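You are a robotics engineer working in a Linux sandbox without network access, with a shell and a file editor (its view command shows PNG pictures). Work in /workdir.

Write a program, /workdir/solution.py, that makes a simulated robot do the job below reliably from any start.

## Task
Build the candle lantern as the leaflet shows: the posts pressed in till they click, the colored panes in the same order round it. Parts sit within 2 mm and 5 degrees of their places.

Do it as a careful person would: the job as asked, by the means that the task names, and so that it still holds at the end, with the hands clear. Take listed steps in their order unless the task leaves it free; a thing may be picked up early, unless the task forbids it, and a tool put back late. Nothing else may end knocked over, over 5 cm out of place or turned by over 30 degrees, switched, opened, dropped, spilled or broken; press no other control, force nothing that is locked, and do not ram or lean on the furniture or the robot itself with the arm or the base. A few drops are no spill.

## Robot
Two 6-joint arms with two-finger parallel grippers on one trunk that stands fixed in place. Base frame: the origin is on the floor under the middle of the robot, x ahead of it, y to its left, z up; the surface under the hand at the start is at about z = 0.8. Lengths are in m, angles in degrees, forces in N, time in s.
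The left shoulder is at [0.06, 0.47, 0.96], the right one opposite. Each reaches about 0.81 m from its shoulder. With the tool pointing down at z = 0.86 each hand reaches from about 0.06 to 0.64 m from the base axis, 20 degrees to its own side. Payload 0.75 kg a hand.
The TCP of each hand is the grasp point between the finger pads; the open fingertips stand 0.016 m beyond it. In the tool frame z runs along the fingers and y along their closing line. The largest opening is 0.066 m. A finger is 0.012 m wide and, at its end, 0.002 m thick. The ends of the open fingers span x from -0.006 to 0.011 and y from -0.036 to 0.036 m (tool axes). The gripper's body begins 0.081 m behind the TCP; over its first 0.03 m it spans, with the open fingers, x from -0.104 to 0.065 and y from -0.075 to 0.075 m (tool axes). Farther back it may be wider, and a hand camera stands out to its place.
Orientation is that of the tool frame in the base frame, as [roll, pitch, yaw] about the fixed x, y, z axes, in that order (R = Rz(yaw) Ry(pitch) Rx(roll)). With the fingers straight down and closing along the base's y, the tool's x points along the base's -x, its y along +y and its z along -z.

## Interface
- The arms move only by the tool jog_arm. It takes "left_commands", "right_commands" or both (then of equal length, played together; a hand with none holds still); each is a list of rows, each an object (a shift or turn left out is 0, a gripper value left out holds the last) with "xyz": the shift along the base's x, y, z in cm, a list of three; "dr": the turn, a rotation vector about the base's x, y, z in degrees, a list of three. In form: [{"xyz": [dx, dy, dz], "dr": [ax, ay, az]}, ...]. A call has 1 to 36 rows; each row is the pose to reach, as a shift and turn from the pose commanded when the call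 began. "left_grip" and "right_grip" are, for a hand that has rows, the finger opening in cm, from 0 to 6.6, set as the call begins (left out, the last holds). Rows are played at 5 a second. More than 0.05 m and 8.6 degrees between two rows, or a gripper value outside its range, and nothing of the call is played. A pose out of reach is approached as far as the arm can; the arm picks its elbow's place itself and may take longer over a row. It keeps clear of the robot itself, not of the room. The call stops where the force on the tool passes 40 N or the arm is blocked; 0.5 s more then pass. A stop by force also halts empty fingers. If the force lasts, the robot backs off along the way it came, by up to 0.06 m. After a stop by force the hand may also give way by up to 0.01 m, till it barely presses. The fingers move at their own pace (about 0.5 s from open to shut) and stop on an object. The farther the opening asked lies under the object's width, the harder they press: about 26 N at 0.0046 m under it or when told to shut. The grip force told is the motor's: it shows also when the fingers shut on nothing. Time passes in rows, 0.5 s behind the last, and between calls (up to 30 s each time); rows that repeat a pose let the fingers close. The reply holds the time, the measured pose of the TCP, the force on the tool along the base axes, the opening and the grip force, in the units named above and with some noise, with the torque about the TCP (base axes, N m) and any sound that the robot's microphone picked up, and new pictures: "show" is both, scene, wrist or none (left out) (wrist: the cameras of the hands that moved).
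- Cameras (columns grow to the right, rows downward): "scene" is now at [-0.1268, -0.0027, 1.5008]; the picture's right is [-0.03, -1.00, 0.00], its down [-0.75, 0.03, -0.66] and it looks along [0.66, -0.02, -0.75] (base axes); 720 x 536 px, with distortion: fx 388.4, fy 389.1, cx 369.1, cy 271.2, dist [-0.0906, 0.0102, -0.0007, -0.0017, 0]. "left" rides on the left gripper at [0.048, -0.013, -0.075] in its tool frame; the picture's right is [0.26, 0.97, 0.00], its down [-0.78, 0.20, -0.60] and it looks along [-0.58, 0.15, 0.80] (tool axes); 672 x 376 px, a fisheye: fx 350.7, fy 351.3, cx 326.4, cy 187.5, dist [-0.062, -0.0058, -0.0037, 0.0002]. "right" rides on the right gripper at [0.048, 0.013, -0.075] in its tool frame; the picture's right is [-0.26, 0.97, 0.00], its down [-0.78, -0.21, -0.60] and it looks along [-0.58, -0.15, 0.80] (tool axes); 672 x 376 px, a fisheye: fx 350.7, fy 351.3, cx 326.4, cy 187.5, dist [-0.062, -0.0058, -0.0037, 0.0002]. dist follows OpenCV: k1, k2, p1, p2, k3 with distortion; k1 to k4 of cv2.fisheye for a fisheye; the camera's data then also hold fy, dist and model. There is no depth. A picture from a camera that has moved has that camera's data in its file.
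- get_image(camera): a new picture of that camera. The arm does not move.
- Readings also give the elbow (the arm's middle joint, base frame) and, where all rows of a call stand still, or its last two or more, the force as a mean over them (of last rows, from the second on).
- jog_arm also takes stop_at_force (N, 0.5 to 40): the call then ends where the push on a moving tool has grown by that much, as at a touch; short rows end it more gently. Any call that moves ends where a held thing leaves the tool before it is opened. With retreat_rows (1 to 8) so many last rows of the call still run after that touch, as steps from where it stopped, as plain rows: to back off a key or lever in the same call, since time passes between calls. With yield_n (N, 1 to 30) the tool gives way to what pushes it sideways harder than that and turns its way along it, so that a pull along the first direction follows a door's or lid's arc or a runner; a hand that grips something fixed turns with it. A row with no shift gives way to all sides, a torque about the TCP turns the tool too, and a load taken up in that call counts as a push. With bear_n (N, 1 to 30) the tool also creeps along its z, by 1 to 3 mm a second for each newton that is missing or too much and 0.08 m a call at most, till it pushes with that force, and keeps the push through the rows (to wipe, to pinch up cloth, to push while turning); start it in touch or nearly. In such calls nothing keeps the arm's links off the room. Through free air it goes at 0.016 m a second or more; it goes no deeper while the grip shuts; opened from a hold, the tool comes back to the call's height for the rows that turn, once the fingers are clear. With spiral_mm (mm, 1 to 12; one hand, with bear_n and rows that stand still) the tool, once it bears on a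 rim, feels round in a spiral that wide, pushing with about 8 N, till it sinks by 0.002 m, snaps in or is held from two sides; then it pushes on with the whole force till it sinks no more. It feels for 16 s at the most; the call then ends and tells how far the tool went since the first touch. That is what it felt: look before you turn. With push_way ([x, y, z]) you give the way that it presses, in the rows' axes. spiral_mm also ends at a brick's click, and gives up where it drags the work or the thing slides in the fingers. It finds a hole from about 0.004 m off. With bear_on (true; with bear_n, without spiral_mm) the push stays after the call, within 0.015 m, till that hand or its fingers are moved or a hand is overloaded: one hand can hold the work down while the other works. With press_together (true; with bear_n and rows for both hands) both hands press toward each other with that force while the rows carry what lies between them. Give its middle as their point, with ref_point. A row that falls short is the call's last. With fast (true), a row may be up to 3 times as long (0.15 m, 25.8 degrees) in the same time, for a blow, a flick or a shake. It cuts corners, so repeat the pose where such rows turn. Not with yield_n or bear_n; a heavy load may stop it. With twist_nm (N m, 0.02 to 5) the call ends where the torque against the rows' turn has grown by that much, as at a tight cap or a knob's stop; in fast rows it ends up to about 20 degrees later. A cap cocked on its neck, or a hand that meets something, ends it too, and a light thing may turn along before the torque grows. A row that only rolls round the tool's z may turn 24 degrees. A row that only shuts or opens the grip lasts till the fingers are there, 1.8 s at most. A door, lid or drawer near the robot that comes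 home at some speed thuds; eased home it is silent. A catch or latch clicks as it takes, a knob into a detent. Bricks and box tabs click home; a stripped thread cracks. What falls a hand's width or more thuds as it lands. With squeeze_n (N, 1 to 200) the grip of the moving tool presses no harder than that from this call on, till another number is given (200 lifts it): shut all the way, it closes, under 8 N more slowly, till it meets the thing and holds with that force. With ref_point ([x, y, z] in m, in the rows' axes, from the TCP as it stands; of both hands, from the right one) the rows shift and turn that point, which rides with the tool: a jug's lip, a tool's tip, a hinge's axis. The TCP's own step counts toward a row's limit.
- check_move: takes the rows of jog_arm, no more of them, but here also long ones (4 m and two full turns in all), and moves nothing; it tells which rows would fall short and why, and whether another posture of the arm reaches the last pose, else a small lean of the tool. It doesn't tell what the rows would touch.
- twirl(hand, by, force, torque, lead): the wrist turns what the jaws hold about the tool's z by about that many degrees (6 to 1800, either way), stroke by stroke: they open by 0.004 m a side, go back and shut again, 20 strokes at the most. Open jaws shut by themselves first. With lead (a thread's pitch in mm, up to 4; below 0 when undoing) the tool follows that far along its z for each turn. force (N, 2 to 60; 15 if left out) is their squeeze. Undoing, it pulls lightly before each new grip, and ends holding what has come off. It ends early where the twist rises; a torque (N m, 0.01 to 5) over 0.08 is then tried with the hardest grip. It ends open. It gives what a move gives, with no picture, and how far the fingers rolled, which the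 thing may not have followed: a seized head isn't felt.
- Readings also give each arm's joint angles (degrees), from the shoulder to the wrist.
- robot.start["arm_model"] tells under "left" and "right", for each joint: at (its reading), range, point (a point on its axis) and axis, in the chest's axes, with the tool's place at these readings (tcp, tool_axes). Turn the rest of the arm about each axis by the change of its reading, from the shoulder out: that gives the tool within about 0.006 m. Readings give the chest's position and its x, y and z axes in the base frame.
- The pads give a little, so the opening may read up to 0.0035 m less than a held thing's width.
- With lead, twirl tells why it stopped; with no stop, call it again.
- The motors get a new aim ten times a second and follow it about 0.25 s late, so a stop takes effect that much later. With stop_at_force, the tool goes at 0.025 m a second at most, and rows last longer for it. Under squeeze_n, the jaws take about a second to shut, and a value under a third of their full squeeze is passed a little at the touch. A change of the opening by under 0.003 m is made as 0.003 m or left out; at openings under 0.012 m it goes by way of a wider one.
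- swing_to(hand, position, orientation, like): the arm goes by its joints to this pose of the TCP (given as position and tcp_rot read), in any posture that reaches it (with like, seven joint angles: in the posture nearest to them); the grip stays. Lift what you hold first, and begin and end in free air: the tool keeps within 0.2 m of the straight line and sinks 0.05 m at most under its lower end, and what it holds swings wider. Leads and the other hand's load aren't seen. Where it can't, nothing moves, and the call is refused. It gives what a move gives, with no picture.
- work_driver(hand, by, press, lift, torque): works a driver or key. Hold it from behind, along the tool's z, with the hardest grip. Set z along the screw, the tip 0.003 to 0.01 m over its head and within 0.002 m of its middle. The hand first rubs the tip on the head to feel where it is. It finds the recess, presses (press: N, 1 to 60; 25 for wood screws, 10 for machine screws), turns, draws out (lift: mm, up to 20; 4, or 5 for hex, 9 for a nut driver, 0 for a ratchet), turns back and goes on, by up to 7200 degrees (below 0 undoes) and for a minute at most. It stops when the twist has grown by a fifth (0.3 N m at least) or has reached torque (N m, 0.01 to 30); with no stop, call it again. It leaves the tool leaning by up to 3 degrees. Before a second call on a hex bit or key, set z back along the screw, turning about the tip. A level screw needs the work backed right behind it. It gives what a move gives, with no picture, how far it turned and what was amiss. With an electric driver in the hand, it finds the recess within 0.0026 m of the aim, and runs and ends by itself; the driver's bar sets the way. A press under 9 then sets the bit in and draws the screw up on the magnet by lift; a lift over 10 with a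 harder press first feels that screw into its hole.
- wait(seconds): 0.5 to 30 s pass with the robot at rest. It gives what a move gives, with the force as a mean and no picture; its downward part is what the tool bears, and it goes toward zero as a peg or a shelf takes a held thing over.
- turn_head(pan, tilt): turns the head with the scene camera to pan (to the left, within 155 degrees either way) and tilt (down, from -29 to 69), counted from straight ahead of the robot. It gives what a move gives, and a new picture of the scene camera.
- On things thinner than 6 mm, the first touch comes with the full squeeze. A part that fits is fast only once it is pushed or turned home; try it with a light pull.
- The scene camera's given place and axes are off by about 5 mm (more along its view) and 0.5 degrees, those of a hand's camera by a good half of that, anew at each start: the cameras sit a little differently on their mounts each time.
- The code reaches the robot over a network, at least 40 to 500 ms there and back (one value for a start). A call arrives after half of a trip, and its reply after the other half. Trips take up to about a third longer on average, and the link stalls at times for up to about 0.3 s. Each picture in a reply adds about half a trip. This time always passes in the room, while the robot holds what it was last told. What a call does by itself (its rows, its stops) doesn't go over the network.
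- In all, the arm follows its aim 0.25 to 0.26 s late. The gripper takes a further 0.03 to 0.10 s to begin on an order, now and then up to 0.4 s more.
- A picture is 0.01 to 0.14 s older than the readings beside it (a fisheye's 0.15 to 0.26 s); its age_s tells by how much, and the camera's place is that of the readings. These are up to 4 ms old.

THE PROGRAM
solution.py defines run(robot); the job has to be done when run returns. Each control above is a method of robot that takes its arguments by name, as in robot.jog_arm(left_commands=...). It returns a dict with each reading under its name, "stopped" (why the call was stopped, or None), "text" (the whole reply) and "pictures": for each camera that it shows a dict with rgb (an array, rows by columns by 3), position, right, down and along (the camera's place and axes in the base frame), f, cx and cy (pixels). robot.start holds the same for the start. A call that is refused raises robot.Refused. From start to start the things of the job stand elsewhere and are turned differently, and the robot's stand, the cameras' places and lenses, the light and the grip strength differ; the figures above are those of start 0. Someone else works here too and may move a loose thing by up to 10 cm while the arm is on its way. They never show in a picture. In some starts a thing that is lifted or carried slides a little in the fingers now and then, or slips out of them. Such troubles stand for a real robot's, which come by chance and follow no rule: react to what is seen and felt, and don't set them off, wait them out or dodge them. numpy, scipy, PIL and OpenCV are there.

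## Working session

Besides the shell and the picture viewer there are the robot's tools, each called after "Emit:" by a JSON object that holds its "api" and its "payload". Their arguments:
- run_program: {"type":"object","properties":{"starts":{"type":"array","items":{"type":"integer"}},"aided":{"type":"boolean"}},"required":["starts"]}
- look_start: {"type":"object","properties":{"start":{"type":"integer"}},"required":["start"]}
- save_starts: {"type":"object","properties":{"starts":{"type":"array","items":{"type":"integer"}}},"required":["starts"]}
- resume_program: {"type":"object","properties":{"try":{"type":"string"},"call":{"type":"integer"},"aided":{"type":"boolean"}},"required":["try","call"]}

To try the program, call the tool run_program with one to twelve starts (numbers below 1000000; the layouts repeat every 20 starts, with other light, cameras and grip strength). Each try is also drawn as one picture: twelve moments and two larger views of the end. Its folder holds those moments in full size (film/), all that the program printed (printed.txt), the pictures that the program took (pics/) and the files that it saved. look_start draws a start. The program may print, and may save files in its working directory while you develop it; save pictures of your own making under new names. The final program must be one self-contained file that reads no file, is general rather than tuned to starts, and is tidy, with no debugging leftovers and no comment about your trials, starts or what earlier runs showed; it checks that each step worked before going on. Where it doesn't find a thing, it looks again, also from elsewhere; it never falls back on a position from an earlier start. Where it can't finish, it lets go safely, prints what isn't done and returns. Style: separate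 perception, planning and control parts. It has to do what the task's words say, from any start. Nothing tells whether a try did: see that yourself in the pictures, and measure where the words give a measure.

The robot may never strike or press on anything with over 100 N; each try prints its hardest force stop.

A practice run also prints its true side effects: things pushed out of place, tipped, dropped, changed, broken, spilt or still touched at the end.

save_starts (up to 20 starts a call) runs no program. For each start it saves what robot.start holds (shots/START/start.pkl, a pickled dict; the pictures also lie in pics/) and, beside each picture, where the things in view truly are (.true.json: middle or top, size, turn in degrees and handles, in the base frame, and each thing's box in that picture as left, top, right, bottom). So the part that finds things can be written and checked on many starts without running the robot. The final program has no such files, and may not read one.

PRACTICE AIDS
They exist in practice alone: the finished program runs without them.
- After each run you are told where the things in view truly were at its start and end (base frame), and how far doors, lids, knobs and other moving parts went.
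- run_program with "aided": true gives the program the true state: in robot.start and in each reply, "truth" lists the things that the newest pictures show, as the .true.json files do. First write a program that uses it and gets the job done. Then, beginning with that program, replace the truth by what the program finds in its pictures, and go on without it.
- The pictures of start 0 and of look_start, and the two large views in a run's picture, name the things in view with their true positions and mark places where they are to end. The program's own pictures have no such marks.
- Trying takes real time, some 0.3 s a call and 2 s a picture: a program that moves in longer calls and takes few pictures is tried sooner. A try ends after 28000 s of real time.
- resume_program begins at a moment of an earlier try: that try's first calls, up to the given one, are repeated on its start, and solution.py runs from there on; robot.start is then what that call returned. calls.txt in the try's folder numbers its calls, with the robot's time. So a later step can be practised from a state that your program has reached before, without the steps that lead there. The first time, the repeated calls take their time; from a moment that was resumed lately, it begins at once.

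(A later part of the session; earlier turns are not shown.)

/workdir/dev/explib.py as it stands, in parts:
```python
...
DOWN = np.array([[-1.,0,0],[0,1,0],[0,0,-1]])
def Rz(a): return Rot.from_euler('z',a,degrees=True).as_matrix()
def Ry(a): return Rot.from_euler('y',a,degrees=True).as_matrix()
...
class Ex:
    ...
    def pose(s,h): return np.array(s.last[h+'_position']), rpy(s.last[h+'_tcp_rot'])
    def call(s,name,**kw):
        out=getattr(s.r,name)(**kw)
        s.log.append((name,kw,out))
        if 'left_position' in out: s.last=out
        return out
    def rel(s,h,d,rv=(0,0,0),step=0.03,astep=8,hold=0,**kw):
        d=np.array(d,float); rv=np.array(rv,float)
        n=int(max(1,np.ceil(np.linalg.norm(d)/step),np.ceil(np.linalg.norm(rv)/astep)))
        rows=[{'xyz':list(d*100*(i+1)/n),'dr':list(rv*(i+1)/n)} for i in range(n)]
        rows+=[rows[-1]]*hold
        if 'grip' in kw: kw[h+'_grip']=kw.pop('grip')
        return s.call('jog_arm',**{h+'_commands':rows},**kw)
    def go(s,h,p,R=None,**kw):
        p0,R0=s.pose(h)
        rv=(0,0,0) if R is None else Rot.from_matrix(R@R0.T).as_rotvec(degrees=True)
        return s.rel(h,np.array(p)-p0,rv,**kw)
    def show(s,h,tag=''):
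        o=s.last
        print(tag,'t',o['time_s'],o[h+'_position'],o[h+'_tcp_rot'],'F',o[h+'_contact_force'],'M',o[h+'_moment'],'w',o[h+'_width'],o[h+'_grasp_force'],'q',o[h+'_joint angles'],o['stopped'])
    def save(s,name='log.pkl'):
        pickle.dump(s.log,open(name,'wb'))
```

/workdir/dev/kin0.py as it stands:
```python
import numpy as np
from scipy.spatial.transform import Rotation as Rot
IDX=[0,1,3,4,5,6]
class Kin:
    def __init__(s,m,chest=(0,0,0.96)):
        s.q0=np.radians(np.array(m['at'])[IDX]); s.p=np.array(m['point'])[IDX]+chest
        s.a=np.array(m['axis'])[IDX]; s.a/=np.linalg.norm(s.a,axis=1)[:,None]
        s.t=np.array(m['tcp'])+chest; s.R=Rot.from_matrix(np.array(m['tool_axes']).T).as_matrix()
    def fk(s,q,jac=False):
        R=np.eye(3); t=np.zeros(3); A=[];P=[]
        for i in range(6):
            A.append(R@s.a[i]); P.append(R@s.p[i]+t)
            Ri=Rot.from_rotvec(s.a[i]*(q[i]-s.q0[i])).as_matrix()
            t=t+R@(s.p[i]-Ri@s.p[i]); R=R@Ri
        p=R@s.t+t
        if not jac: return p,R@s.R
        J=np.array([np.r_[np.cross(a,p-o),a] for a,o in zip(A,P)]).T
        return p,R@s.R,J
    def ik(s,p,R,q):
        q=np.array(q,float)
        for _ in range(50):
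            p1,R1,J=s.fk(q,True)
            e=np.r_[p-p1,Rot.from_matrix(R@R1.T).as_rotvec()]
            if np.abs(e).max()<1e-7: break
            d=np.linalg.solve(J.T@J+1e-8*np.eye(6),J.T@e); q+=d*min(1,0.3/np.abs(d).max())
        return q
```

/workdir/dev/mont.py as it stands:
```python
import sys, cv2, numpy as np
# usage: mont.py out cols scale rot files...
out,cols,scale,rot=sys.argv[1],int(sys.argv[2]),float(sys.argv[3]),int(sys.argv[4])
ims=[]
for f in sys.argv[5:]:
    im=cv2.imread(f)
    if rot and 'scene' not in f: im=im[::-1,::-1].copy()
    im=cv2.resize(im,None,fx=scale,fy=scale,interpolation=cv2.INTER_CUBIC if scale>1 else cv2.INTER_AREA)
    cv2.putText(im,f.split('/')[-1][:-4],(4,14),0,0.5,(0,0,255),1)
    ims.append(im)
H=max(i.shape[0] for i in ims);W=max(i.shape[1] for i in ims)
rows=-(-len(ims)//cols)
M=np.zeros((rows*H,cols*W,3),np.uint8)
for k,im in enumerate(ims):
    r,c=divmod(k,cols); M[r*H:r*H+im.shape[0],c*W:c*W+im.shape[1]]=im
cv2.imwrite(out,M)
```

View /workdir/tmp/a.png

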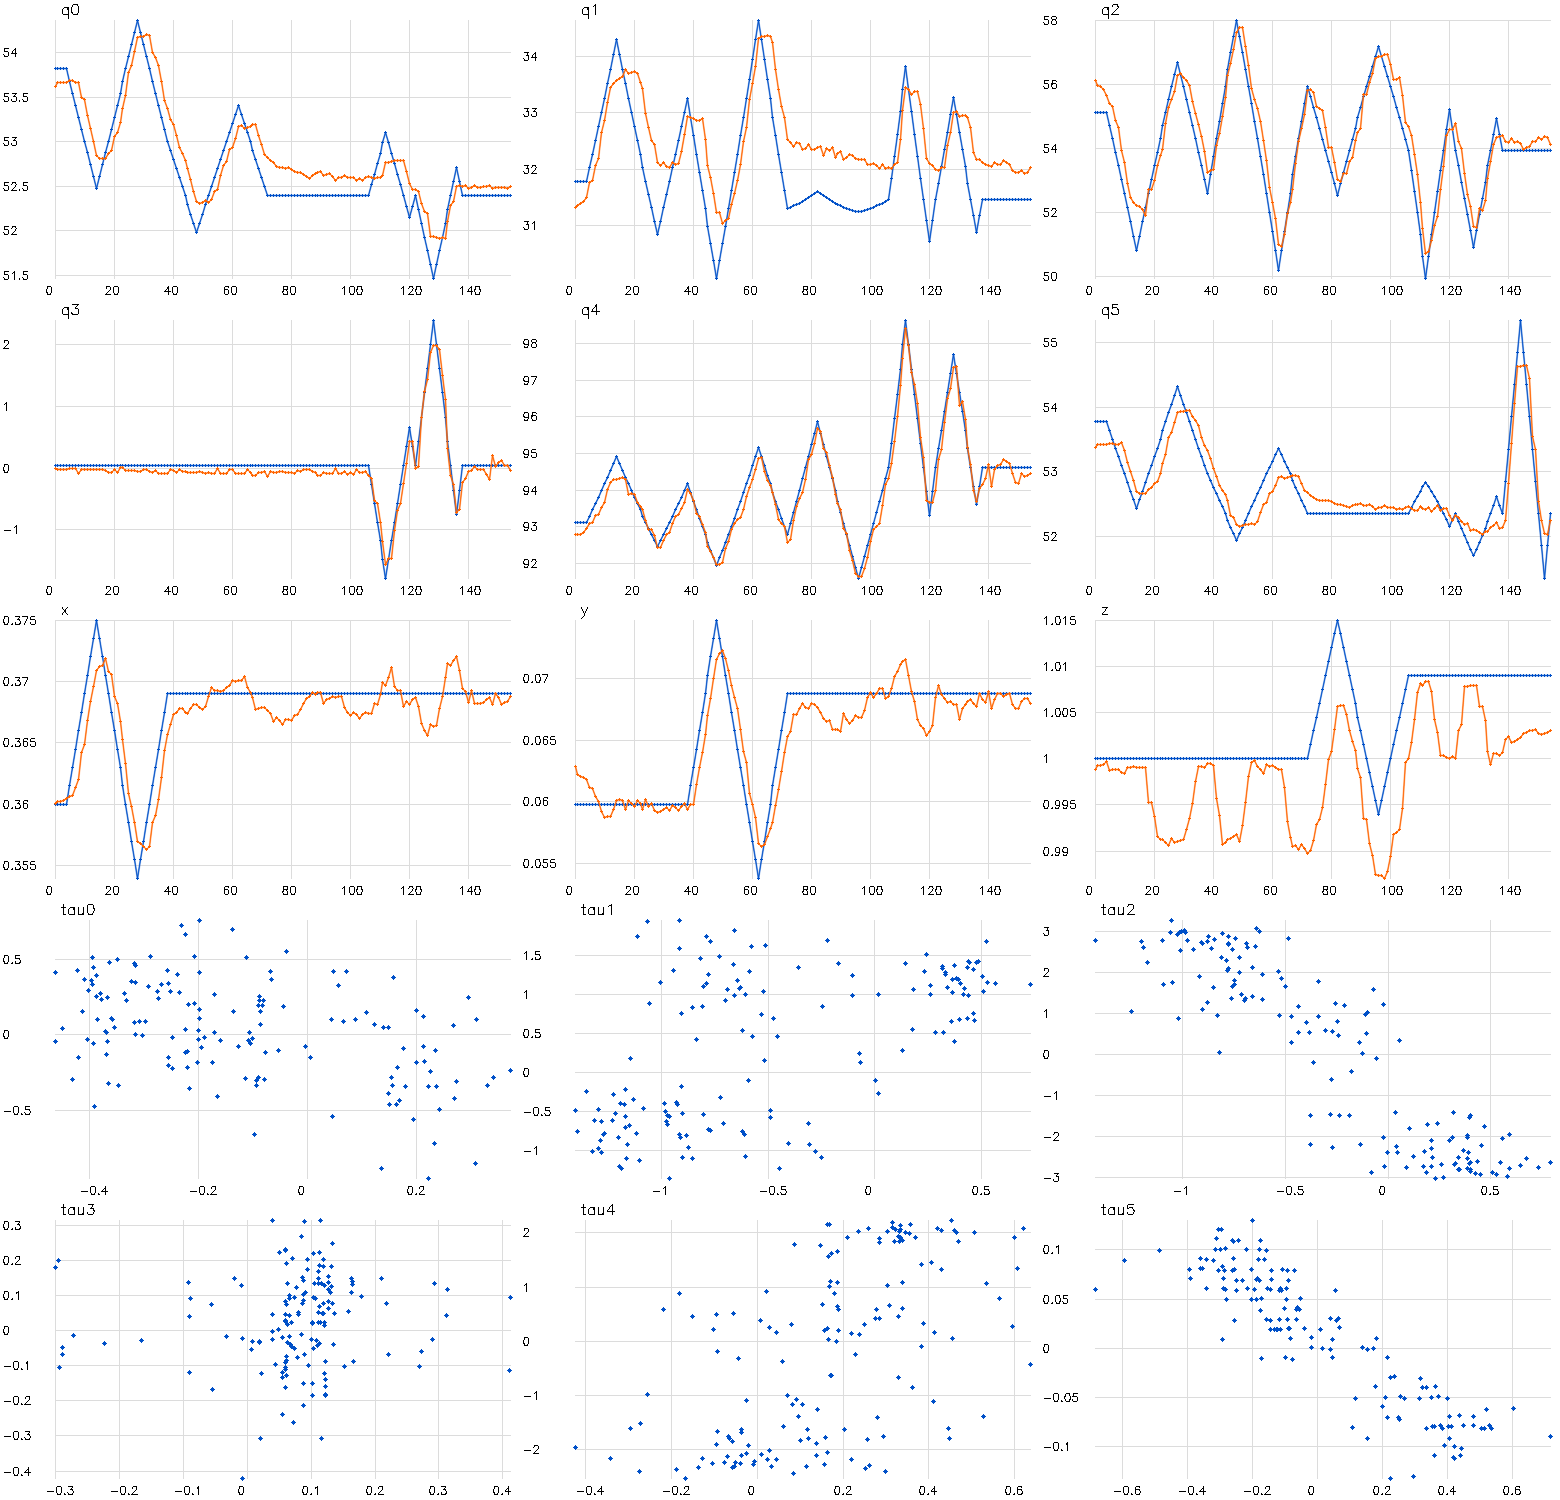

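```bash
cd /workdir; cat > dev/e3.py <<'EOF'
class JA:
    def __init__(s,e,h):
        s.e=e;s.h=h;s.K=Kin(e.r.start['arm_model'][h]); s.p,s.R=e.pose(h)
    def q(s):
        p,R=s.e.pose(s.h); return s.K.ik(p,R,np.radians(np.array(s.e.last[s.h+'_joint angles'])[IDX]))
    def play(s,poses,**kw):
        rows=[{'xyz':list((p-s.p)*100),'dr':list(Rot.from_matrix(R@s.R.T).as_rotvec(degrees=True))} for p,R in poses]
        if 'grip' in kw: kw[s.h+'_grip']=kw.pop('grip')
        o=s.e.call('jog_arm',**{s.h+'_commands':rows},**kw); s.p,s.R=poses[-1]; return o
    def playq(s,qs,**kw): return s.play([s.K.fk(q) for q in qs],**kw)
    def line(s,p,R,step=0.03,**kw):
        rv=Rot.from_matrix(R@s.R.T).as_rotvec(); n=int(max(1,np.ceil(np.linalg.norm(p-s.p)/step),np.ceil(np.linalg.norm(rv)/0.14)))
        return s.play([(s.p+(p-s.p)*(i+1)/n,Rot.from_rotvec(rv*(i+1)/n).as_matrix()@s.R) for i in range(n)],**kw)
BAND=np.radians([0.3,0.85,0.65,0.3,0.25,0.35])
def run(robot):
    e=Ex(robot); rng=np.random.default_rng(0)
    try:
        e.go('right',[0.30,-0.40,1.08],DOWN)
        A=JA(e,'left'); A.line(np.array([0.36,0.06,1.0]),DOWN)
        q0=A.K.ik(A.p,A.R,A.q())
        for name,amps in (('none',[0]),('alt8',[a*(-1)**i for i,a in enumerate(np.linspace(2.2,0.6,8))]),('alt16',[a*(-1)**i for i,a in enumerate(np.linspace(2.2,0.6,16))]),
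                          ('dbl16',[a*(-1)**i for i,a in enumerate(np.linspace(1.8,0.6,8)) for _ in (0,1)]),('alt8big',[a*(-1)**i for i,a in enumerate(np.linspace(3.5,0.8,8))])):
            E=[];EP=[]
            for k in range(10):
                p=np.array([0.36,0.06,1.0])+rng.uniform(-.004,.004,3); q=A.K.ik(p,DOWN,q0)
                A.playq([q]+[q+a*BAND for a in amps]+[q,q])
                E.append(np.degrees(A.q()-q)); EP.append((e.pose('left')[0]-p)*1000)
            print(name,'mean',np.mean(E,0).round(2),'sd',np.std(E,0).round(3),'pos',np.mean(EP,0).round(2),np.std(EP,0).round(2))
        A.line(np.array([0.30,0.12,0.90]),DOWN,grip=0)
        A.line(np.array([0.30,0.12,0.835]),DOWN)
        for z in list(np.arange(0.83,0.745,-0.005))+list(np.arange(0.75,0.84,0.01)):
            o=A.line(np.array([0.30,0.12,z]),DOWN); q=A.K.ik(A.p,A.R,A.q())
            print(round(z,3),o['left_position'],o['left_tcp_rot'],o['left_contact_force'],o['left_moment'],np.degrees(A.q()-q).round(2),o['stopped'])
            if o['stopped']: print(o['text']); break
        e.rel('left',[0,0,0.08]); e.show('left')
    finally:
        e.save()
EOF
cat dev/explib.py dev/kin0.py dev/e3.py > solution.py
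```

```text
(no output)
```

Emit:
{"api": "run_program", "payload": {"starts": [0], "aided": true}}

```text
start 0: the program crashed; ended at 46 s after 23 calls; force stops 0; side effects: none; picture: runs/004_start0/film.png
truly, at the start (base frame, m): lantern plinth middle [0.378, 0.016, 0.809], turned 165.0 degrees; votive candle middle [0.39, 0.34, 0.832], turned 149.0 degrees; blue pane middle [0.342, -0.324, 0.857], turned -91.0 degrees; pink pane middle [0.442, -0.325, 0.857], turned -91.0 degrees; yellow pane middle [0.292, -0.323, 0.857], turned -91.0 degrees; green pane middle [0.392, -0.325, 0.857], turned -91.0 degrees; lantern top middle [0.332, -0.189, 0.836], turned -172.0 degrees; grooved post middle [0.44, 0.415, 0.87], turned -92.0 degrees; grooved post middle [0.438, 0.345, 0.87], turned -92.0 degrees; grooved post middle [0.436, 0.275, 0.87], turned -92.0 degrees; grooved post middle [0.434, 0.205, 0.87], turned -92.0 degrees; post board middle [0.382, 0.311, 0.81], turned -92.0 degrees; self-inking stamp middle [0.55, 0.17, 0.835], turned -90.0 degrees; pane board middle [0.368, -0.259, 0.81], turned -91.0 degrees; open ink pad middle [0.555, 0.06, 0.807], turned -90.0 degrees; rubber stamp middle [0.55, 0.25, 0.834], turned -90.0 degrees
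truly, at the end (base frame, m): lantern plinth middle [0.378, 0.016, 0.809], turned 165.0 degrees; votive candle middle [0.39, 0.34, 0.832], turned 149.0 degrees; blue pane middle [0.342, -0.324, 0.857], turned -91.0 degrees; pink pane middle [0.442, -0.325, 0.857], turned -91.0 degrees; yellow pane middle [0.292, -0.323, 0.857], turned -91.0 degrees; green pane middle [0.392, -0.325, 0.857], turned -91.0 degrees; lantern top middle [0.332, -0.189, 0.836], turned -172.0 degrees; grooved post middle [0.44, 0.415, 0.87], turned -92.0 degrees; grooved post middle [0.438, 0.345, 0.87], turned -92.0 degrees; grooved post middle [0.436, 0.275, 0.87], turned -92.0 degrees; grooved post middle [0.434, 0.205, 0.87], turned -92.0 degrees; open ink pad middle [0.555, 0.06, 0.807], turned -90.0 degrees; self-inking stamp middle [0.55, 0.17, 0.835], turned -90.0 degrees; post board middle [0.382, 0.311, 0.81], turned -92.0 degrees; pane board middle [0.368, -0.259, 0.81], turned -91.0 degrees; rubber stamp middle [0.55, 0.25, 0.834], turned -90.0 degrees
none mean [-0.    0.14  0.47 -0.04 -0.24 -0.14] sd [0.24  0.556 0.463 0.038 0.178 0.254] pos [-0.24  0.58 -3.71] [1.74 1.91 3.61]
alt8 mean [ 0.06  0.51  0.47 -0.08 -0.35  0.01] sd [0.112 0.236 0.325 0.065 0.235 0.082] pos [-0.22 -0.17 -6.92] [0.8  1.03 2.  ]
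Traceback (most recent call last):
  File "solution.py", line 84, in run
    A.playq([q]+[q+a*BAND for a in amps]+[q,q])
    ~~~~~~~^^^^^^^^^^^^^^^^^^^^^^^^^^^^^^^^^^^^
  File "solution.py", line 68, in playq
    def playq(s,qs,**kw): return s.play([s.K.fk(q) for q in qs],**kw)
                                 ~~~~~~^^^^^^^^^^^^^^^^^^^^^^^^^^^^^^
  File "solution.py", line 67, in play
    o=s.e.call('jog_arm',**{s.h+'_commands':rows},**kw); s.p,s.R=poses[-1]; return o
  File "solution.py", line 13, in call
    out=getattr(s.r,name)(**kw)
Refused: row 3 steps farther than a row can; nothing moved
```

```bash
cd /workdir; cat runs/004_start0/printed.txt | cut -c1-220
```

```text
none mean [-0.    0.14  0.47 -0.04 -0.24 -0.14] sd [0.24  0.556 0.463 0.038 0.178 0.254] pos [-0.24  0.58 -3.71] [1.74 1.91 3.61]
alt8 mean [ 0.06  0.51  0.47 -0.08 -0.35  0.01] sd [0.112 0.236 0.325 0.065 0.235 0.082] pos [-0.22 -0.17 -6.92] [0.8  1.03 2.  ]
Traceback (most recent call last):
  File "solution.py", line 84, in run
    A.playq([q]+[q+a*BAND for a in amps]+[q,q])
    ~~~~~~~^^^^^^^^^^^^^^^^^^^^^^^^^^^^^^^^^^^^
  File "solution.py", line 68, in playq
    def playq(s,qs,**kw): return s.play([s.K.fk(q) for q in qs],**kw)
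                                 ~~~~~~^^^^^^^^^^^^^^^^^^^^^^^^^^^^^^
  File "solution.py", line 67, in play
    o=s.e.call('jog_arm',**{s.h+'_commands':rows},**kw); s.p,s.R=poses[-1]; return o
  File "solution.py", line 13, in call
    out=getattr(s.r,name)(**kw)
Refused: row 3 steps farther than a row can; nothing moved
```

```bash
cd /workdir; python3 - <<'EOF'
s=open('dev/e3.py').read()
open('dev/ja.py','w').write(s[:s.index('BAND=')])
EOF
cat > dev/e3.py <<'EOF'
BAND=np.radians([0.3,0.85,-0.65,0.3,0.25,0.35])
def run(robot):
    e=Ex(robot); rng=np.random.default_rng(0)
    try:
        e.go('right',[0.30,-0.40,1.08],DOWN)
        A=JA(e,'left'); A.line(np.array([0.36,0.06,1.0]),DOWN)
        q0=A.K.ik(A.p,A.R,A.q())
        for name,amps in (('above',[-3,-3,-3,-2,-1,-0.5]),('slow',list(np.linspace(-3,0,16))),('alt16',[a*(-1)**i for i,a in enumerate(np.linspace(2.2,0.6,16))]),
                          ('dbl16',[a*(-1)**i for i,a in enumerate(np.linspace(1.8,0.6,8)) for _ in (0,1)]),('alt16c',[1.0*(-1)**i for i in range(16)]),('hold20',[0]*20)):
            E=[];EP=[]
            for k in range(8):
                p=np.array([0.36,0.06,1.0])+rng.uniform(-.004,.004,3); q=A.K.ik(p,DOWN,q0)
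                A.playq([q]+[q+a*BAND for a in amps]+[q,q])
                E.append(np.degrees(A.q()-q)); EP.append((e.pose('left')[0]-p)*1000)
            print(name,'mean',np.mean(E,0).round(2),'sd',np.std(E,0).round(3),'pos',np.mean(EP,0).round(2),np.std(EP,0).round(2))
        A.line(np.array([0.30,0.12,0.90]),DOWN,grip=0)
        A.line(np.array([0.30,0.12,0.835]),DOWN)
        for z in list(np.arange(0.83,0.745,-0.005))+list(np.arange(0.75,0.84,0.01)):
            o=A.line(np.array([0.30,0.12,z]),DOWN); q=A.K.ik(A.p,A.R,A.q())
            print(round(z,3),o['left_position'],o['left_tcp_rot'],o['left_contact_force'],o['left_moment'],np.degrees(A.q()-q).round(2),o['stopped'])
            if o['stopped']: print(o['text']); break
        e.rel('left',[0,0,0.08]); e.show('left')
    finally:
        e.save()
EOF
cat dev/explib.py dev/kin0.py dev/ja.py dev/e3.py > solution.py
```

```text
(no output)
```

Emit:
{"api": "run_program", "payload": {"starts": [0], "aided": true}}

```text
start 0: the program ran to its end; ended at 219 s after 62 calls; force stops 1, the hardest at 45 N; side effects: none; picture: runs/005_start0/film.png
truly, at the start (base frame, m): lantern plinth middle [0.378, 0.016, 0.809], turned 165.0 degrees; votive candle middle [0.39, 0.34, 0.832], turned 149.0 degrees; blue pane middle [0.342, -0.324, 0.857], turned -91.0 degrees; pink pane middle [0.442, -0.325, 0.857], turned -91.0 degrees; yellow pane middle [0.292, -0.323, 0.857], turned -91.0 degrees; green pane middle [0.392, -0.325, 0.857], turned -91.0 degrees; lantern top middle [0.332, -0.189, 0.836], turned -172.0 degrees; grooved post middle [0.44, 0.415, 0.87], turned -92.0 degrees; grooved post middle [0.438, 0.345, 0.87], turned -92.0 degrees; grooved post middle [0.436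, 0.275, 0.87], turned -92.0 degrees; grooved post middle [0.434, 0.205, 0.87], turned -92.0 degrees; post board middle [0.382, 0.311, 0.81], turned -92.0 degrees; self-inking stamp middle [0.55, 0.17, 0.835], turned -90.0 degrees; pane board middle [0.368, -0.259, 0.81], turned -91.0 degrees; open ink pad middle [0.555, 0.06, 0.807], turned -90.0 degrees; rubber stamp middle [0.55, 0.25, 0.834], turned -90.0 degrees
truly, at the end (base frame, m): lantern plinth middle [0.378, 0.016, 0.809], turned 165.0 degrees; votive candle middle [0.39, 0.34, 0.832], turned 149.0 degrees; blue pane middle [0.342, -0.324, 0.857], turned -91.0 degrees; pink pane middle [0.442, -0.325, 0.857], turned -91.0 degrees; yellow pane middle [0.292, -0.323, 0.857], turned -91.0 degrees; green pane middle [0.392, -0.325, 0.857], turned -91.0 degrees; lantern top middle [0.332, -0.189, 0.836], turned -172.0 degrees; grooved post middle [0.44, 0.415, 0.87], turned -92.0 degrees; grooved post middle [0.438, 0.345, 0.87], turned -92.0 degrees; grooved post middle [0.436, 0.275, 0.87], turned -92.0 degrees; grooved post middle [0.434, 0.205, 0.87], turned -92.0 degrees; post board middle [0.382, 0.311, 0.81], turned -92.0 degrees; self-inking stamp middle [0.55, 0.17, 0.835], turned -90.0 degrees; open ink pad middle [0.555, 0.06, 0.807], turned -90.0 degrees; rubber stamp middle [0.55, 0.25, 0.834], turned -90.0 degrees; pane board middle [0.368, -0.259, 0.81], turned -91.0 degrees
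 ] [1.29 1.16 3.13]
0.83 [0.3002, 0.1203, 0.8375] [-179.5, 0.5, 179.9] [1.4, -0.3, 2.3] [0.1, 0.02, -0.07] [ 0.02 -1.21  0.33 -0.16  0.18  0.01] None
0.825 [0.3003, 0.1199, 0.8324] [-179.6, 0.5, 179.9] [1.4, -0.6, 2.1] [0.08, 0.02, -0.09] [ 0.06 -1.1   0.18 -0.23  0.31  0.1 ] None
0.82 [0.3004, 0.12, 0.8272] [-179.6, 0.5, 179.9] [1.2, -1.5, 1.8] [0.08, 0.04, -0.06] [ 0.04 -1.1   0.22 -0.23  0.26  0.08] None
0.815 [0.3005, 0.1196, 0.8221] [-179.5, 0.5, 179.9] [1.5, -1.1, 2.8] [0.06, 0.06, -0.06] [ 0.04 -1.08  0.22 -0.16  0.17  0.03] None
0.81 [0.3, 0.1205, 0.8174] [-179.6, 0.5, 179.9] [0.8, 1.1, 8.8] [0.12, 0.13, -0.07] [ 0.05 -1.24  0.43 -0.24  0.2   0.1 ] None
0.805 [0.3, 0.1204, 0.8173] [-179.5, 0.5, 179.9] [-0.9, 2.9, 17.0] [0.2, 0.28, -0.09] [ 0.03 -1.85  0.34 -0.17  0.82  0.03] None
0.8 [0.3, 0.1204, 0.8173] [-179.3, 0.7, 179.9] [-2.7, 4.9, 22.4] [0.31, 0.42, -0.1] [ 0.05 -2.59  0.46 -0.23  1.16  0.1 ] None
0.795 [0.3001, 0.1204, 0.8173] [-179.3, 0.7, 179.9] [-5.5, 10.0, 32.0] [0.43, 0.53, -0.1] [ 0.04 -3.2   0.33 -0.23  1.9   0.09] None
0.79 [0.2991, 0.1175, 0.8179] [-179.0, 1.0, 179.6] [0.2, -1.0, 0.0] [-0.06, -0.03, 0.01] [ 0.41 -3.83  0.11 -0.34  2.33  0.22] stopped in row 1 (left hand): the force on the tool passed its limit at 45 N (the readings are from after the stop); the commanded pose is now the measured one
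time_s: 217.9
left_position: [0.2991, 0.1175, 0.8179]
left_tcp_rot: [-179.0, 1.0, 179.6]
left_contact_force: [0.2, -1.0, 0.0]
left_moment: [-0.06, -0.03, 0.01]
left_width: 0.0
left_grasp_force: 0.0
left_joint angles: [55.9, 26.1, 0.0, 102.1, -0.2, 50.3, 55.6]
left_elbow: [0.164, 0.3161, 1.2028]
right_position: [0.2992, -0.4011, 1.0823]
right_tcp_rot: [179.5, 0.0, -179.9]
right_contact_force: [-0.3, -0.5, -0.9]
right_moment: [0.0, 0.03, -0.05]
right_width: 0.0661
right_grasp_force: 0.1
right_joint angles: [15.7, -20.7, 0.0, 106.8, 0.5, 93.8, 15.6]
right_elbow: [0.0111, -0.484, 1.262]
left joints allow a turn about the tool's z of: [230.0, -120.0]
chest position: [-0.0002, -0.0002, 0.96]
chest axes: [[1.0, -0.0001, 0.0], [0.0001, 1.0, 0.0001], [0.0, -0.0001, 1.0]]
head pan, tilt: [-1.9, 49.0]
stops so far: 1, the hardest at 45 N
stopped in row 1 (left hand): the force on the tool passed its limit at 45 N (the readings are from after the stop); the commanded pose is now the measured one
 t 219.2 [0.2967, 0.1225, 0.889] [179.8, 0.1, 179.8] F [-1.1, 0.2, -3.1] M [-0.04, -0.03, 0.02] w 0.0 0.1 q [55.8, 18.9, 0.0, 98.1, -0.2, 63.2, 55.6] None
```

```bash
cd /workdir; cat runs/005_start0/printed.txt | cut -c1-220
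```

```text
above mean [-0.17 -0.41  0.82 -0.23 -0.35 -0.2 ] sd [0.086 0.16  0.265 0.124 0.2   0.171] pos [ 0.86  2.79 -0.63] [0.43 0.52 0.42]
slow mean [-0.18 -0.42  0.76 -0.18 -0.31 -0.24] sd [0.103 0.115 0.232 0.148 0.181 0.132] pos [ 0.8   2.68 -0.25] [0.74 0.36 0.29]
alt16 mean [ 0.14  0.52  0.14 -0.1  -0.01 -0.01] sd [0.061 0.126 0.265 0.042 0.21  0.102] pos [-0.78 -0.43 -5.32] [0.47 0.59 1.39]
dbl16 mean [ 0.09  0.6  -0.14 -0.09  0.04  0.02] sd [0.05  0.095 0.117 0.059 0.17  0.074] pos [ 0.06 -0.84 -4.61] [0.59 0.43 0.79]
alt16c mean [ 0.1   0.53  0.23 -0.11 -0.1   0.15] sd [0.108 0.227 0.296 0.049 0.193 0.137] pos [-0.47 -0.26 -5.86] [1.03 0.41 1.53]
hold20 mean [ 0.17  0.39  0.01 -0.04  0.02  0.19] sd [0.122 0.602 0.451 0.017 0.164 0.143] pos [-0.98 -0.91 -3.5 ] [1.29 1.16 3.13]
0.83 [0.3002, 0.1203, 0.8375] [-179.5, 0.5, 179.9] [1.4, -0.3, 2.3] [0.1, 0.02, -0.07] [ 0.02 -1.21  0.33 -0.16  0.18  0.01] None
0.825 [0.3003, 0.1199, 0.8324] [-179.6, 0.5, 179.9] [1.4, -0.6, 2.1] [0.08, 0.02, -0.09] [ 0.06 -1.1   0.18 -0.23  0.31  0.1 ] None
0.82 [0.3004, 0.12, 0.8272] [-179.6, 0.5, 179.9] [1.2, -1.5, 1.8] [0.08, 0.04, -0.06] [ 0.04 -1.1   0.22 -0.23  0.26  0.08] None
0.815 [0.3005, 0.1196, 0.8221] [-179.5, 0.5, 179.9] [1.5, -1.1, 2.8] [0.06, 0.06, -0.06] [ 0.04 -1.08  0.22 -0.16  0.17  0.03] None
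0.81 [0.3, 0.1205, 0.8174] [-179.6, 0.5, 179.9] [0.8, 1.1, 8.8] [0.12, 0.13, -0.07] [ 0.05 -1.24  0.43 -0.24  0.2   0.1 ] None
0.805 [0.3, 0.1204, 0.8173] [-179.5, 0.5, 179.9] [-0.9, 2.9, 17.0] [0.2, 0.28, -0.09] [ 0.03 -1.85  0.34 -0.17  0.82  0.03] None
0.8 [0.3, 0.1204, 0.8173] [-179.3, 0.7, 179.9] [-2.7, 4.9, 22.4] [0.31, 0.42, -0.1] [ 0.05 -2.59  0.46 -0.23  1.16  0.1 ] None
0.795 [0.3001, 0.1204, 0.8173] [-179.3, 0.7, 179.9] [-5.5, 10.0, 32.0] [0.43, 0.53, -0.1] [ 0.04 -3.2   0.33 -0.23  1.9   0.09] None
0.79 [0.2991, 0.1175, 0.8179] [-179.0, 1.0, 179.6] [0.2, -1.0, 0.0] [-0.06, -0.03, 0.01] [ 0.41 -3.83  0.11 -0.34  2.33  0.22] stopped in row 1 (left hand): the force on the tool passed its limit at 45 N (the readings ar
time_s: 217.9
left_position: [0.2991, 0.1175, 0.8179]
left_tcp_rot: [-179.0, 1.0, 179.6]
left_contact_force: [0.2, -1.0, 0.0]
left_moment: [-0.06, -0.03, 0.01]
left_width: 0.0
left_grasp_force: 0.0
left_joint angles: [55.9, 26.1, 0.0, 102.1, -0.2, 50.3, 55.6]
left_elbow: [0.164, 0.3161, 1.2028]
right_position: [0.2992, -0.4011, 1.0823]
right_tcp_rot: [179.5, 0.0, -179.9]
right_contact_force: [-0.3, -0.5, -0.9]
right_moment: [0.0, 0.03, -0.05]
right_width: 0.0661
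right_grasp_force: 0.1
right_joint angles: [15.7, -20.7, 0.0, 106.8, 0.5, 93.8, 15.6]
right_elbow: [0.0111, -0.484, 1.262]
left joints allow a turn about the tool's z of: [230.0, -120.0]
chest position: [-0.0002, -0.0002, 0.96]
chest axes: [[1.0, -0.0001, 0.0], [0.0001, 1.0, 0.0001], [0.0, -0.0001, 1.0]]
head pan, tilt: [-1.9, 49.0]
stops so far: 1, the hardest at 45 N
stopped in row 1 (left hand): the force on the tool passed its limit at 45 N (the readings are from after the stop); the commanded pose is now the measured one
 t 219.2 [0.2967, 0.1225, 0.889] [179.8, 0.1, 179.8] F [-1.1, 0.2, -3.1] M [-0.04, -0.03, 0.02] w 0.0 0.1 q [55.8, 18.9, 0.0, 98.1, -0.2, 63.2, 55.6] None
```

```bash
cd /workdir
cat > dev/e4.py <<'EOF'
def run(robot):
    e=Ex(robot); P=np.array
    try:
        L=JA(e,'left'); R=JA(e,'right')
        L.line(P([0.36,0.275,1.02]),DOWN)
        def look(A,p,Rm,**kw): A.line(P(p),Rm); e.call('wait',seconds=0.5); e.call('get_image',camera=A.h); e.show(A.h)
        R.line(P([0.33,-0.03,1.0]),DOWN)
        look(R,[0.335,0.0,0.92],DOWN)
        look(R,[0.345,0.0,0.845],DOWN)
        look(R,[0.315,-0.02,0.845],DOWN)
        R.line(P([0.33,-0.03,0.9]),DOWN)
        look(R,[0.36,-0.0,0.93],Ry(30)@DOWN)
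        look(R,[0.33,-0.03,0.86],Ry(30)@DOWN)
        R.line(P([0.33,-0.03,0.96]),DOWN)
        look(R,[0.31,-0.19,0.95],Ry(20)@DOWN)
        look(R,[0.30,-0.19,0.92],Rz(20)@DOWN)
        R.line(P([0.33,-0.1,1.0]),DOWN)
        look(L,[0.434,0.205,1.0],DOWN)
        look(L,[0.434,0.205,0.95],DOWN)
        look(L,[0.434,0.205,0.89],DOWN)
        L.line(L.p,L.R,grip=0); e.call('wait',seconds=1); e.call('get_image',camera='left'); e.show('left')
        look(L,[0.434,0.205,0.95],DOWN)
        look(L,[0.36,0.12,1.0],DOWN)
        Rs=Rz(75)@Ry(-50)@DOWN
        R.line(P([0.35,-0.05,0.98]),Rz(40)@Ry(-25)@DOWN)
        look(R,[0.35,0.04,0.93],Rs)
        look(R,[0.35,0.08,0.92],Rs)
        look(L,[0.36,0.12,1.0],Rz(-45)@DOWN)
        e.call('get_image',camera='right')
        e.call('get_image',camera='scene')
    finally:
        e.save()
EOF
cat dev/explib.py dev/kin0.py dev/ja.py dev/e4.py > solution.py
```

```text
(no output)
```

Emit:
{"api": "run_program", "payload": {"starts": [0], "aided": true}}

```text
start 0: the program ran to its end; ended at 54 s after 56 calls; force stops 0; side effects: lantern post3 is still touched; picture: runs/006_start0/film.png
truly, at the start (base frame, m): lantern plinth middle [0.378, 0.016, 0.809], turned 165.0 degrees; votive candle middle [0.39, 0.34, 0.832], turned 149.0 degrees; blue pane middle [0.342, -0.324, 0.857], turned -91.0 degrees; pink pane middle [0.442, -0.325, 0.857], turned -91.0 degrees; yellow pane middle [0.292, -0.323, 0.857], turned -91.0 degrees; green pane middle [0.392, -0.325, 0.857], turned -91.0 degrees; lantern top middle [0.332, -0.189, 0.836], turned -172.0 degrees; grooved post middle [0.44, 0.415, 0.87], turned -92.0 degrees; grooved post middle [0.438, 0.345, 0.87], turned -92.0 degrees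; grooved post middle [0.436, 0.275, 0.87], turned -92.0 degrees; grooved post middle [0.434, 0.205, 0.87], turned -92.0 degrees; post board middle [0.382, 0.311, 0.81], turned -92.0 degrees; self-inking stamp middle [0.55, 0.17, 0.835], turned -90.0 degrees; pane board middle [0.368, -0.259, 0.81], turned -91.0 degrees; open ink pad middle [0.555, 0.06, 0.807], turned -90.0 degrees; rubber stamp middle [0.55, 0.25, 0.834], turned -90.0 degrees
truly, at the end (base frame, m): lantern plinth middle [0.378, 0.015, 0.809], turned 165.0 degrees; votive candle middle [0.39, 0.341, 0.832], turned 149.0 degrees; blue pane middle [0.342, -0.324, 0.857], turned -91.0 degrees; yellow pane middle [0.292, -0.323, 0.857], turned -91.0 degrees; green pane middle [0.392, -0.325, 0.857], turned -91.0 degrees; lantern top middle [0.332, -0.189, 0.836], turned -172.0 degrees; grooved post middle [0.44, 0.415, 0.87], turned -92.0 degrees; grooved post middle [0.438, 0.345, 0.87], turned -92.0 degrees; grooved post middle [0.436, 0.275, 0.87], turned -92.0 degrees; grooved post middle [0.36, 0.118, 0.972], turned -137.0 degrees; open ink pad middle [0.555, 0.06, 0.807], turned -90.0 degrees; self-inking stamp middle [0.55, 0.17, 0.835], turned -90.0 degrees; post board middle [0.382, 0.312, 0.81], turned -92.0 degrees; rubber stamp middle [0.55, 0.25, 0.834], turned -90.0 degrees; blunt pencil middle [0.647, 0.07, 0.803], turned 0.0 degrees; rubber stamp middle [0.55, 0.33, 0.834], turned -90.0 degrees
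79.9, 0.0, 179.9] F [-1.4, -5.0, 0.1] M [-0.03, 0.08, 0.08] w 0.0661 0.1 q [59.3, 41.4, 0.0, 54.0, 0.0, 84.8, 59.3] None
 t 8.6 [0.3411, -0.0011, 0.8469] [179.7, 0.2, -179.9] F [-0.3, 2.2, 2.1] M [-0.06, 0.05, -0.07] w 0.0661 0.0 q [59.1, 45.7, 0.0, 59.8, 0.0, 74.2, 59.0] None
 t 10.9 [0.3166, -0.026, 0.8359] [-179.2, -0.2, 179.7] F [5.2, 7.0, -1.0] M [-0.01, -0.03, 0.04] w 0.0661 0.1 q [60.0, 40.1, 0.0, 72.5, -0.2, 68.2, 60.4] None
 t 14.7 [0.3491, -0.0089, 0.9196] [-179.6, -21.7, 179.7] F [-3.7, -3.3, 0.9] M [0.03, -0.09, 0.04] w 0.0661 0.0 q [51.9, 62.8, 0.0, 15.4, 18.5, 114.6, 57.9] None
 t 17.4 [0.3204, -0.0439, 0.8401] [-178.8, -22.3, 178.6] F [6.1, 8.4, -2.1] M [-0.02, 0.08, -0.03] w 0.0661 0.1 q [51.9, 47.2, 0.0, 61.4, 17.1, 86.4, 49.7] None
 t 22.1 [0.302, -0.1974, 0.938] [-179.6, -11.7, 179.9] F [5.0, 4.9, -0.2] M [-0.03, -0.09, -0.06] w 0.0661 0.1 q [44.1, 10.8, 0.0, 100.8, 8.1, 77.3, 41.8] None
 t 24.8 [0.293, -0.2016, 0.9097] [179.9, 7.4, -160.5] F [3.1, 4.1, 0.2] M [-0.01, 0.07, -0.07] w 0.0661 0.0 q [51.2, 2.6, 0.0, 117.3, -4.7, 53.9, 34.2] None
 t 29.2 [0.4331, 0.2058, 1.0007] [-179.9, -0.4, 179.9] F [-5.8, 4.3, -3.2] M [-0.07, -0.04, -0.08] w 0.0661 0.0 q [35.1, 20.1, 0.0, 73.9, 0.3, 86.3, 35.0] None
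 t 31.6 [0.4346, 0.2045, 0.9553] [-179.5, 0.2, 179.9] F [1.2, -0.4, 2.4] M [0.07, 0.03, 0.0] w 0.0661 0.1 q [35.2, 21.3, 0.0, 80.8, 0.3, 77.6, 35.0] None
 t 34.1 [0.4326, 0.2059, 0.8961] [-179.5, 0.2, 180.0] F [1.1, -1.2, 1.5] M [0.07, 0.04, -0.02] w 0.0661 0.2 q [35.2, 24.3, 0.0, 87.9, 0.4, 67.4, 35.0] None
 t 37.1 [0.4328, 0.2059, 0.8952] [-179.5, 0.1, 180.0] F [0.0, -0.1, 4.8] M [0.06, -0.01, 0.01] w 0.0149 26.0 q [35.2, 24.3, 0.0, 87.9, 0.4, 67.4, 35.0] None
 t 39.4 [0.4307, 0.207, 0.9417] [179.5, -1.5, 180.0] F [-0.8, 0.5, -3.5] M [-0.09, -0.05, 0.12] w 0.0149 25.9 q [35.1, 22.3, 0.0, 81.9, 0.5, 77.4, 35.0] None
 t 42.4 [0.3605, 0.1229, 0.995] [179.4, -0.8, 179.7] F [-1.4, 2.9, -3.5] M [-0.08, 0.0, -0.08] w 0.0149 25.8 q [49.0, 21.1, 0.0, 73.5, 0.3, 86.5, 48.7] None
 t 47.6 [0.3358, 0.0288, 0.9175] [178.4, 57.6, -105.3] F [-2.6, -3.4, 1.9] M [-0.07, -0.01, -0.07] w 0.0661 0.1 q [54.7, 23.6, 0.0, 104.8, 102.1, 18.7, -113.9] None
 t 49.9 [0.3413, 0.0649, 0.9065] [178.8, 57.6, -105.3] F [-2.5, -5.8, 1.2] M [0.04, 0.02, 0.0] w 0.0661 0.1 q [57.0, 29.7, 0.0, 96.5, 98.1, 16.1, -108.2] None
 t 53.1 [0.3589, 0.1216, 0.9973] [-179.3, -1.0, 135.2] F [-2.1, 1.9, -0.9] M [0.04, -0.02, 0.1] w 0.0149 25.7 q [49.0, 21.0, 0.0, 73.2, 0.8, 86.8, 4.1] None
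```

```bash
cd /workdir; cat runs/006_start0/printed.txt | cut -c1-220; P=runs/006_start0/pics; ls $P/*.png;  python3 dev/mont.py tmp/a.png 3 0.9 1 $(ls $P/*.png | tail -n +4)
```

```text
 t 6.0 [0.3363, -0.0046, 0.9182] [-179.9, 0.0, 179.9] F [-1.4, -5.0, 0.1] M [-0.03, 0.08, 0.08] w 0.0661 0.1 q [59.3, 41.4, 0.0, 54.0, 0.0, 84.8, 59.3] None
 t 8.6 [0.3411, -0.0011, 0.8469] [179.7, 0.2, -179.9] F [-0.3, 2.2, 2.1] M [-0.06, 0.05, -0.07] w 0.0661 0.0 q [59.1, 45.7, 0.0, 59.8, 0.0, 74.2, 59.0] None
 t 10.9 [0.3166, -0.026, 0.8359] [-179.2, -0.2, 179.7] F [5.2, 7.0, -1.0] M [-0.01, -0.03, 0.04] w 0.0661 0.1 q [60.0, 40.1, 0.0, 72.5, -0.2, 68.2, 60.4] None
 t 14.7 [0.3491, -0.0089, 0.9196] [-179.6, -21.7, 179.7] F [-3.7, -3.3, 0.9] M [0.03, -0.09, 0.04] w 0.0661 0.0 q [51.9, 62.8, 0.0, 15.4, 18.5, 114.6, 57.9] None
 t 17.4 [0.3204, -0.0439, 0.8401] [-178.8, -22.3, 178.6] F [6.1, 8.4, -2.1] M [-0.02, 0.08, -0.03] w 0.0661 0.1 q [51.9, 47.2, 0.0, 61.4, 17.1, 86.4, 49.7] None
 t 22.1 [0.302, -0.1974, 0.938] [-179.6, -11.7, 179.9] F [5.0, 4.9, -0.2] M [-0.03, -0.09, -0.06] w 0.0661 0.1 q [44.1, 10.8, 0.0, 100.8, 8.1, 77.3, 41.8] None
 t 24.8 [0.293, -0.2016, 0.9097] [179.9, 7.4, -160.5] F [3.1, 4.1, 0.2] M [-0.01, 0.07, -0.07] w 0.0661 0.0 q [51.2, 2.6, 0.0, 117.3, -4.7, 53.9, 34.2] None
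 t 29.2 [0.4331, 0.2058, 1.0007] [-179.9, -0.4, 179.9] F [-5.8, 4.3, -3.2] M [-0.07, -0.04, -0.08] w 0.0661 0.0 q [35.1, 20.1, 0.0, 73.9, 0.3, 86.3, 35.0] None
 t 31.6 [0.4346, 0.2045, 0.9553] [-179.5, 0.2, 179.9] F [1.2, -0.4, 2.4] M [0.07, 0.03, 0.0] w 0.0661 0.1 q [35.2, 21.3, 0.0, 80.8, 0.3, 77.6, 35.0] None
 t 34.1 [0.4326, 0.2059, 0.8961] [-179.5, 0.2, 180.0] F [1.1, -1.2, 1.5] M [0.07, 0.04, -0.02] w 0.0661 0.2 q [35.2, 24.3, 0.0, 87.9, 0.4, 67.4, 35.0] None
 t 37.1 [0.4328, 0.2059, 0.8952] [-179.5, 0.1, 180.0] F [0.0, -0.1, 4.8] M [0.06, -0.01, 0.01] w 0.0149 26.0 q [35.2, 24.3, 0.0, 87.9, 0.4, 67.4, 35.0] None
 t 39.4 [0.4307, 0.207, 0.9417] [179.5, -1.5, 180.0] F [-0.8, 0.5, -3.5] M [-0.09, -0.05, 0.12] w 0.0149 25.9 q [35.1, 22.3, 0.0, 81.9, 0.5, 77.4, 35.0] None
 t 42.4 [0.3605, 0.1229, 0.995] [179.4, -0.8, 179.7] F [-1.4, 2.9, -3.5] M [-0.08, 0.0, -0.08] w 0.0149 25.8 q [49.0, 21.1, 0.0, 73.5, 0.3, 86.5, 48.7] None
 t 47.6 [0.3358, 0.0288, 0.9175] [178.4, 57.6, -105.3] F [-2.6, -3.4, 1.9] M [-0.07, -0.01, -0.07] w 0.0661 0.1 q [54.7, 23.6, 0.0, 104.8, 102.1, 18.7, -113.9] None
 t 49.9 [0.3413, 0.0649, 0.9065] [178.8, 57.6, -105.3] F [-2.5, -5.8, 1.2] M [0.04, 0.02, 0.0] w 0.0661 0.1 q [57.0, 29.7, 0.0, 96.5, 98.1, 16.1, -108.2] None
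 t 53.1 [0.3589, 0.1216, 0.9973] [-179.3, -1.0, 135.2] F [-2.1, 1.9, -0.9] M [0.04, -0.02, 0.1] w 0.0149 25.7 q [49.0, 21.0, 0.0, 73.2, 0.8, 86.8, 4.1] None
runs/006_start0/pics/000_left.png
runs/006_start0/pics/000_right.png
runs/006_start0/pics/000_scene.png
runs/006_start0/pics/006_right.png
runs/006_start0/pics/009_right.png
runs/006_start0/pics/012_right.png
runs/006_start0/pics/017_right.png
runs/006_start0/pics/021_right.png
runs/006_start0/pics/026_right.png
runs/006_start0/pics/029_right.png
runs/006_start0/pics/034_left.png
runs/006_start0/pics/037_left.png
runs/006_start0/pics/041_left.png
runs/006_start0/pics/044_left.png
runs/006_start0/pics/048_left.png
runs/006_start0/pics/051_left.png
runs/006_start0/pics/056_right.png
runs/006_start0/pics/059_right.png
runs/006_start0/pics/063_left.png
runs/006_start0/pics/064_right.png
runs/006_start0/pics/065_scene.png
```

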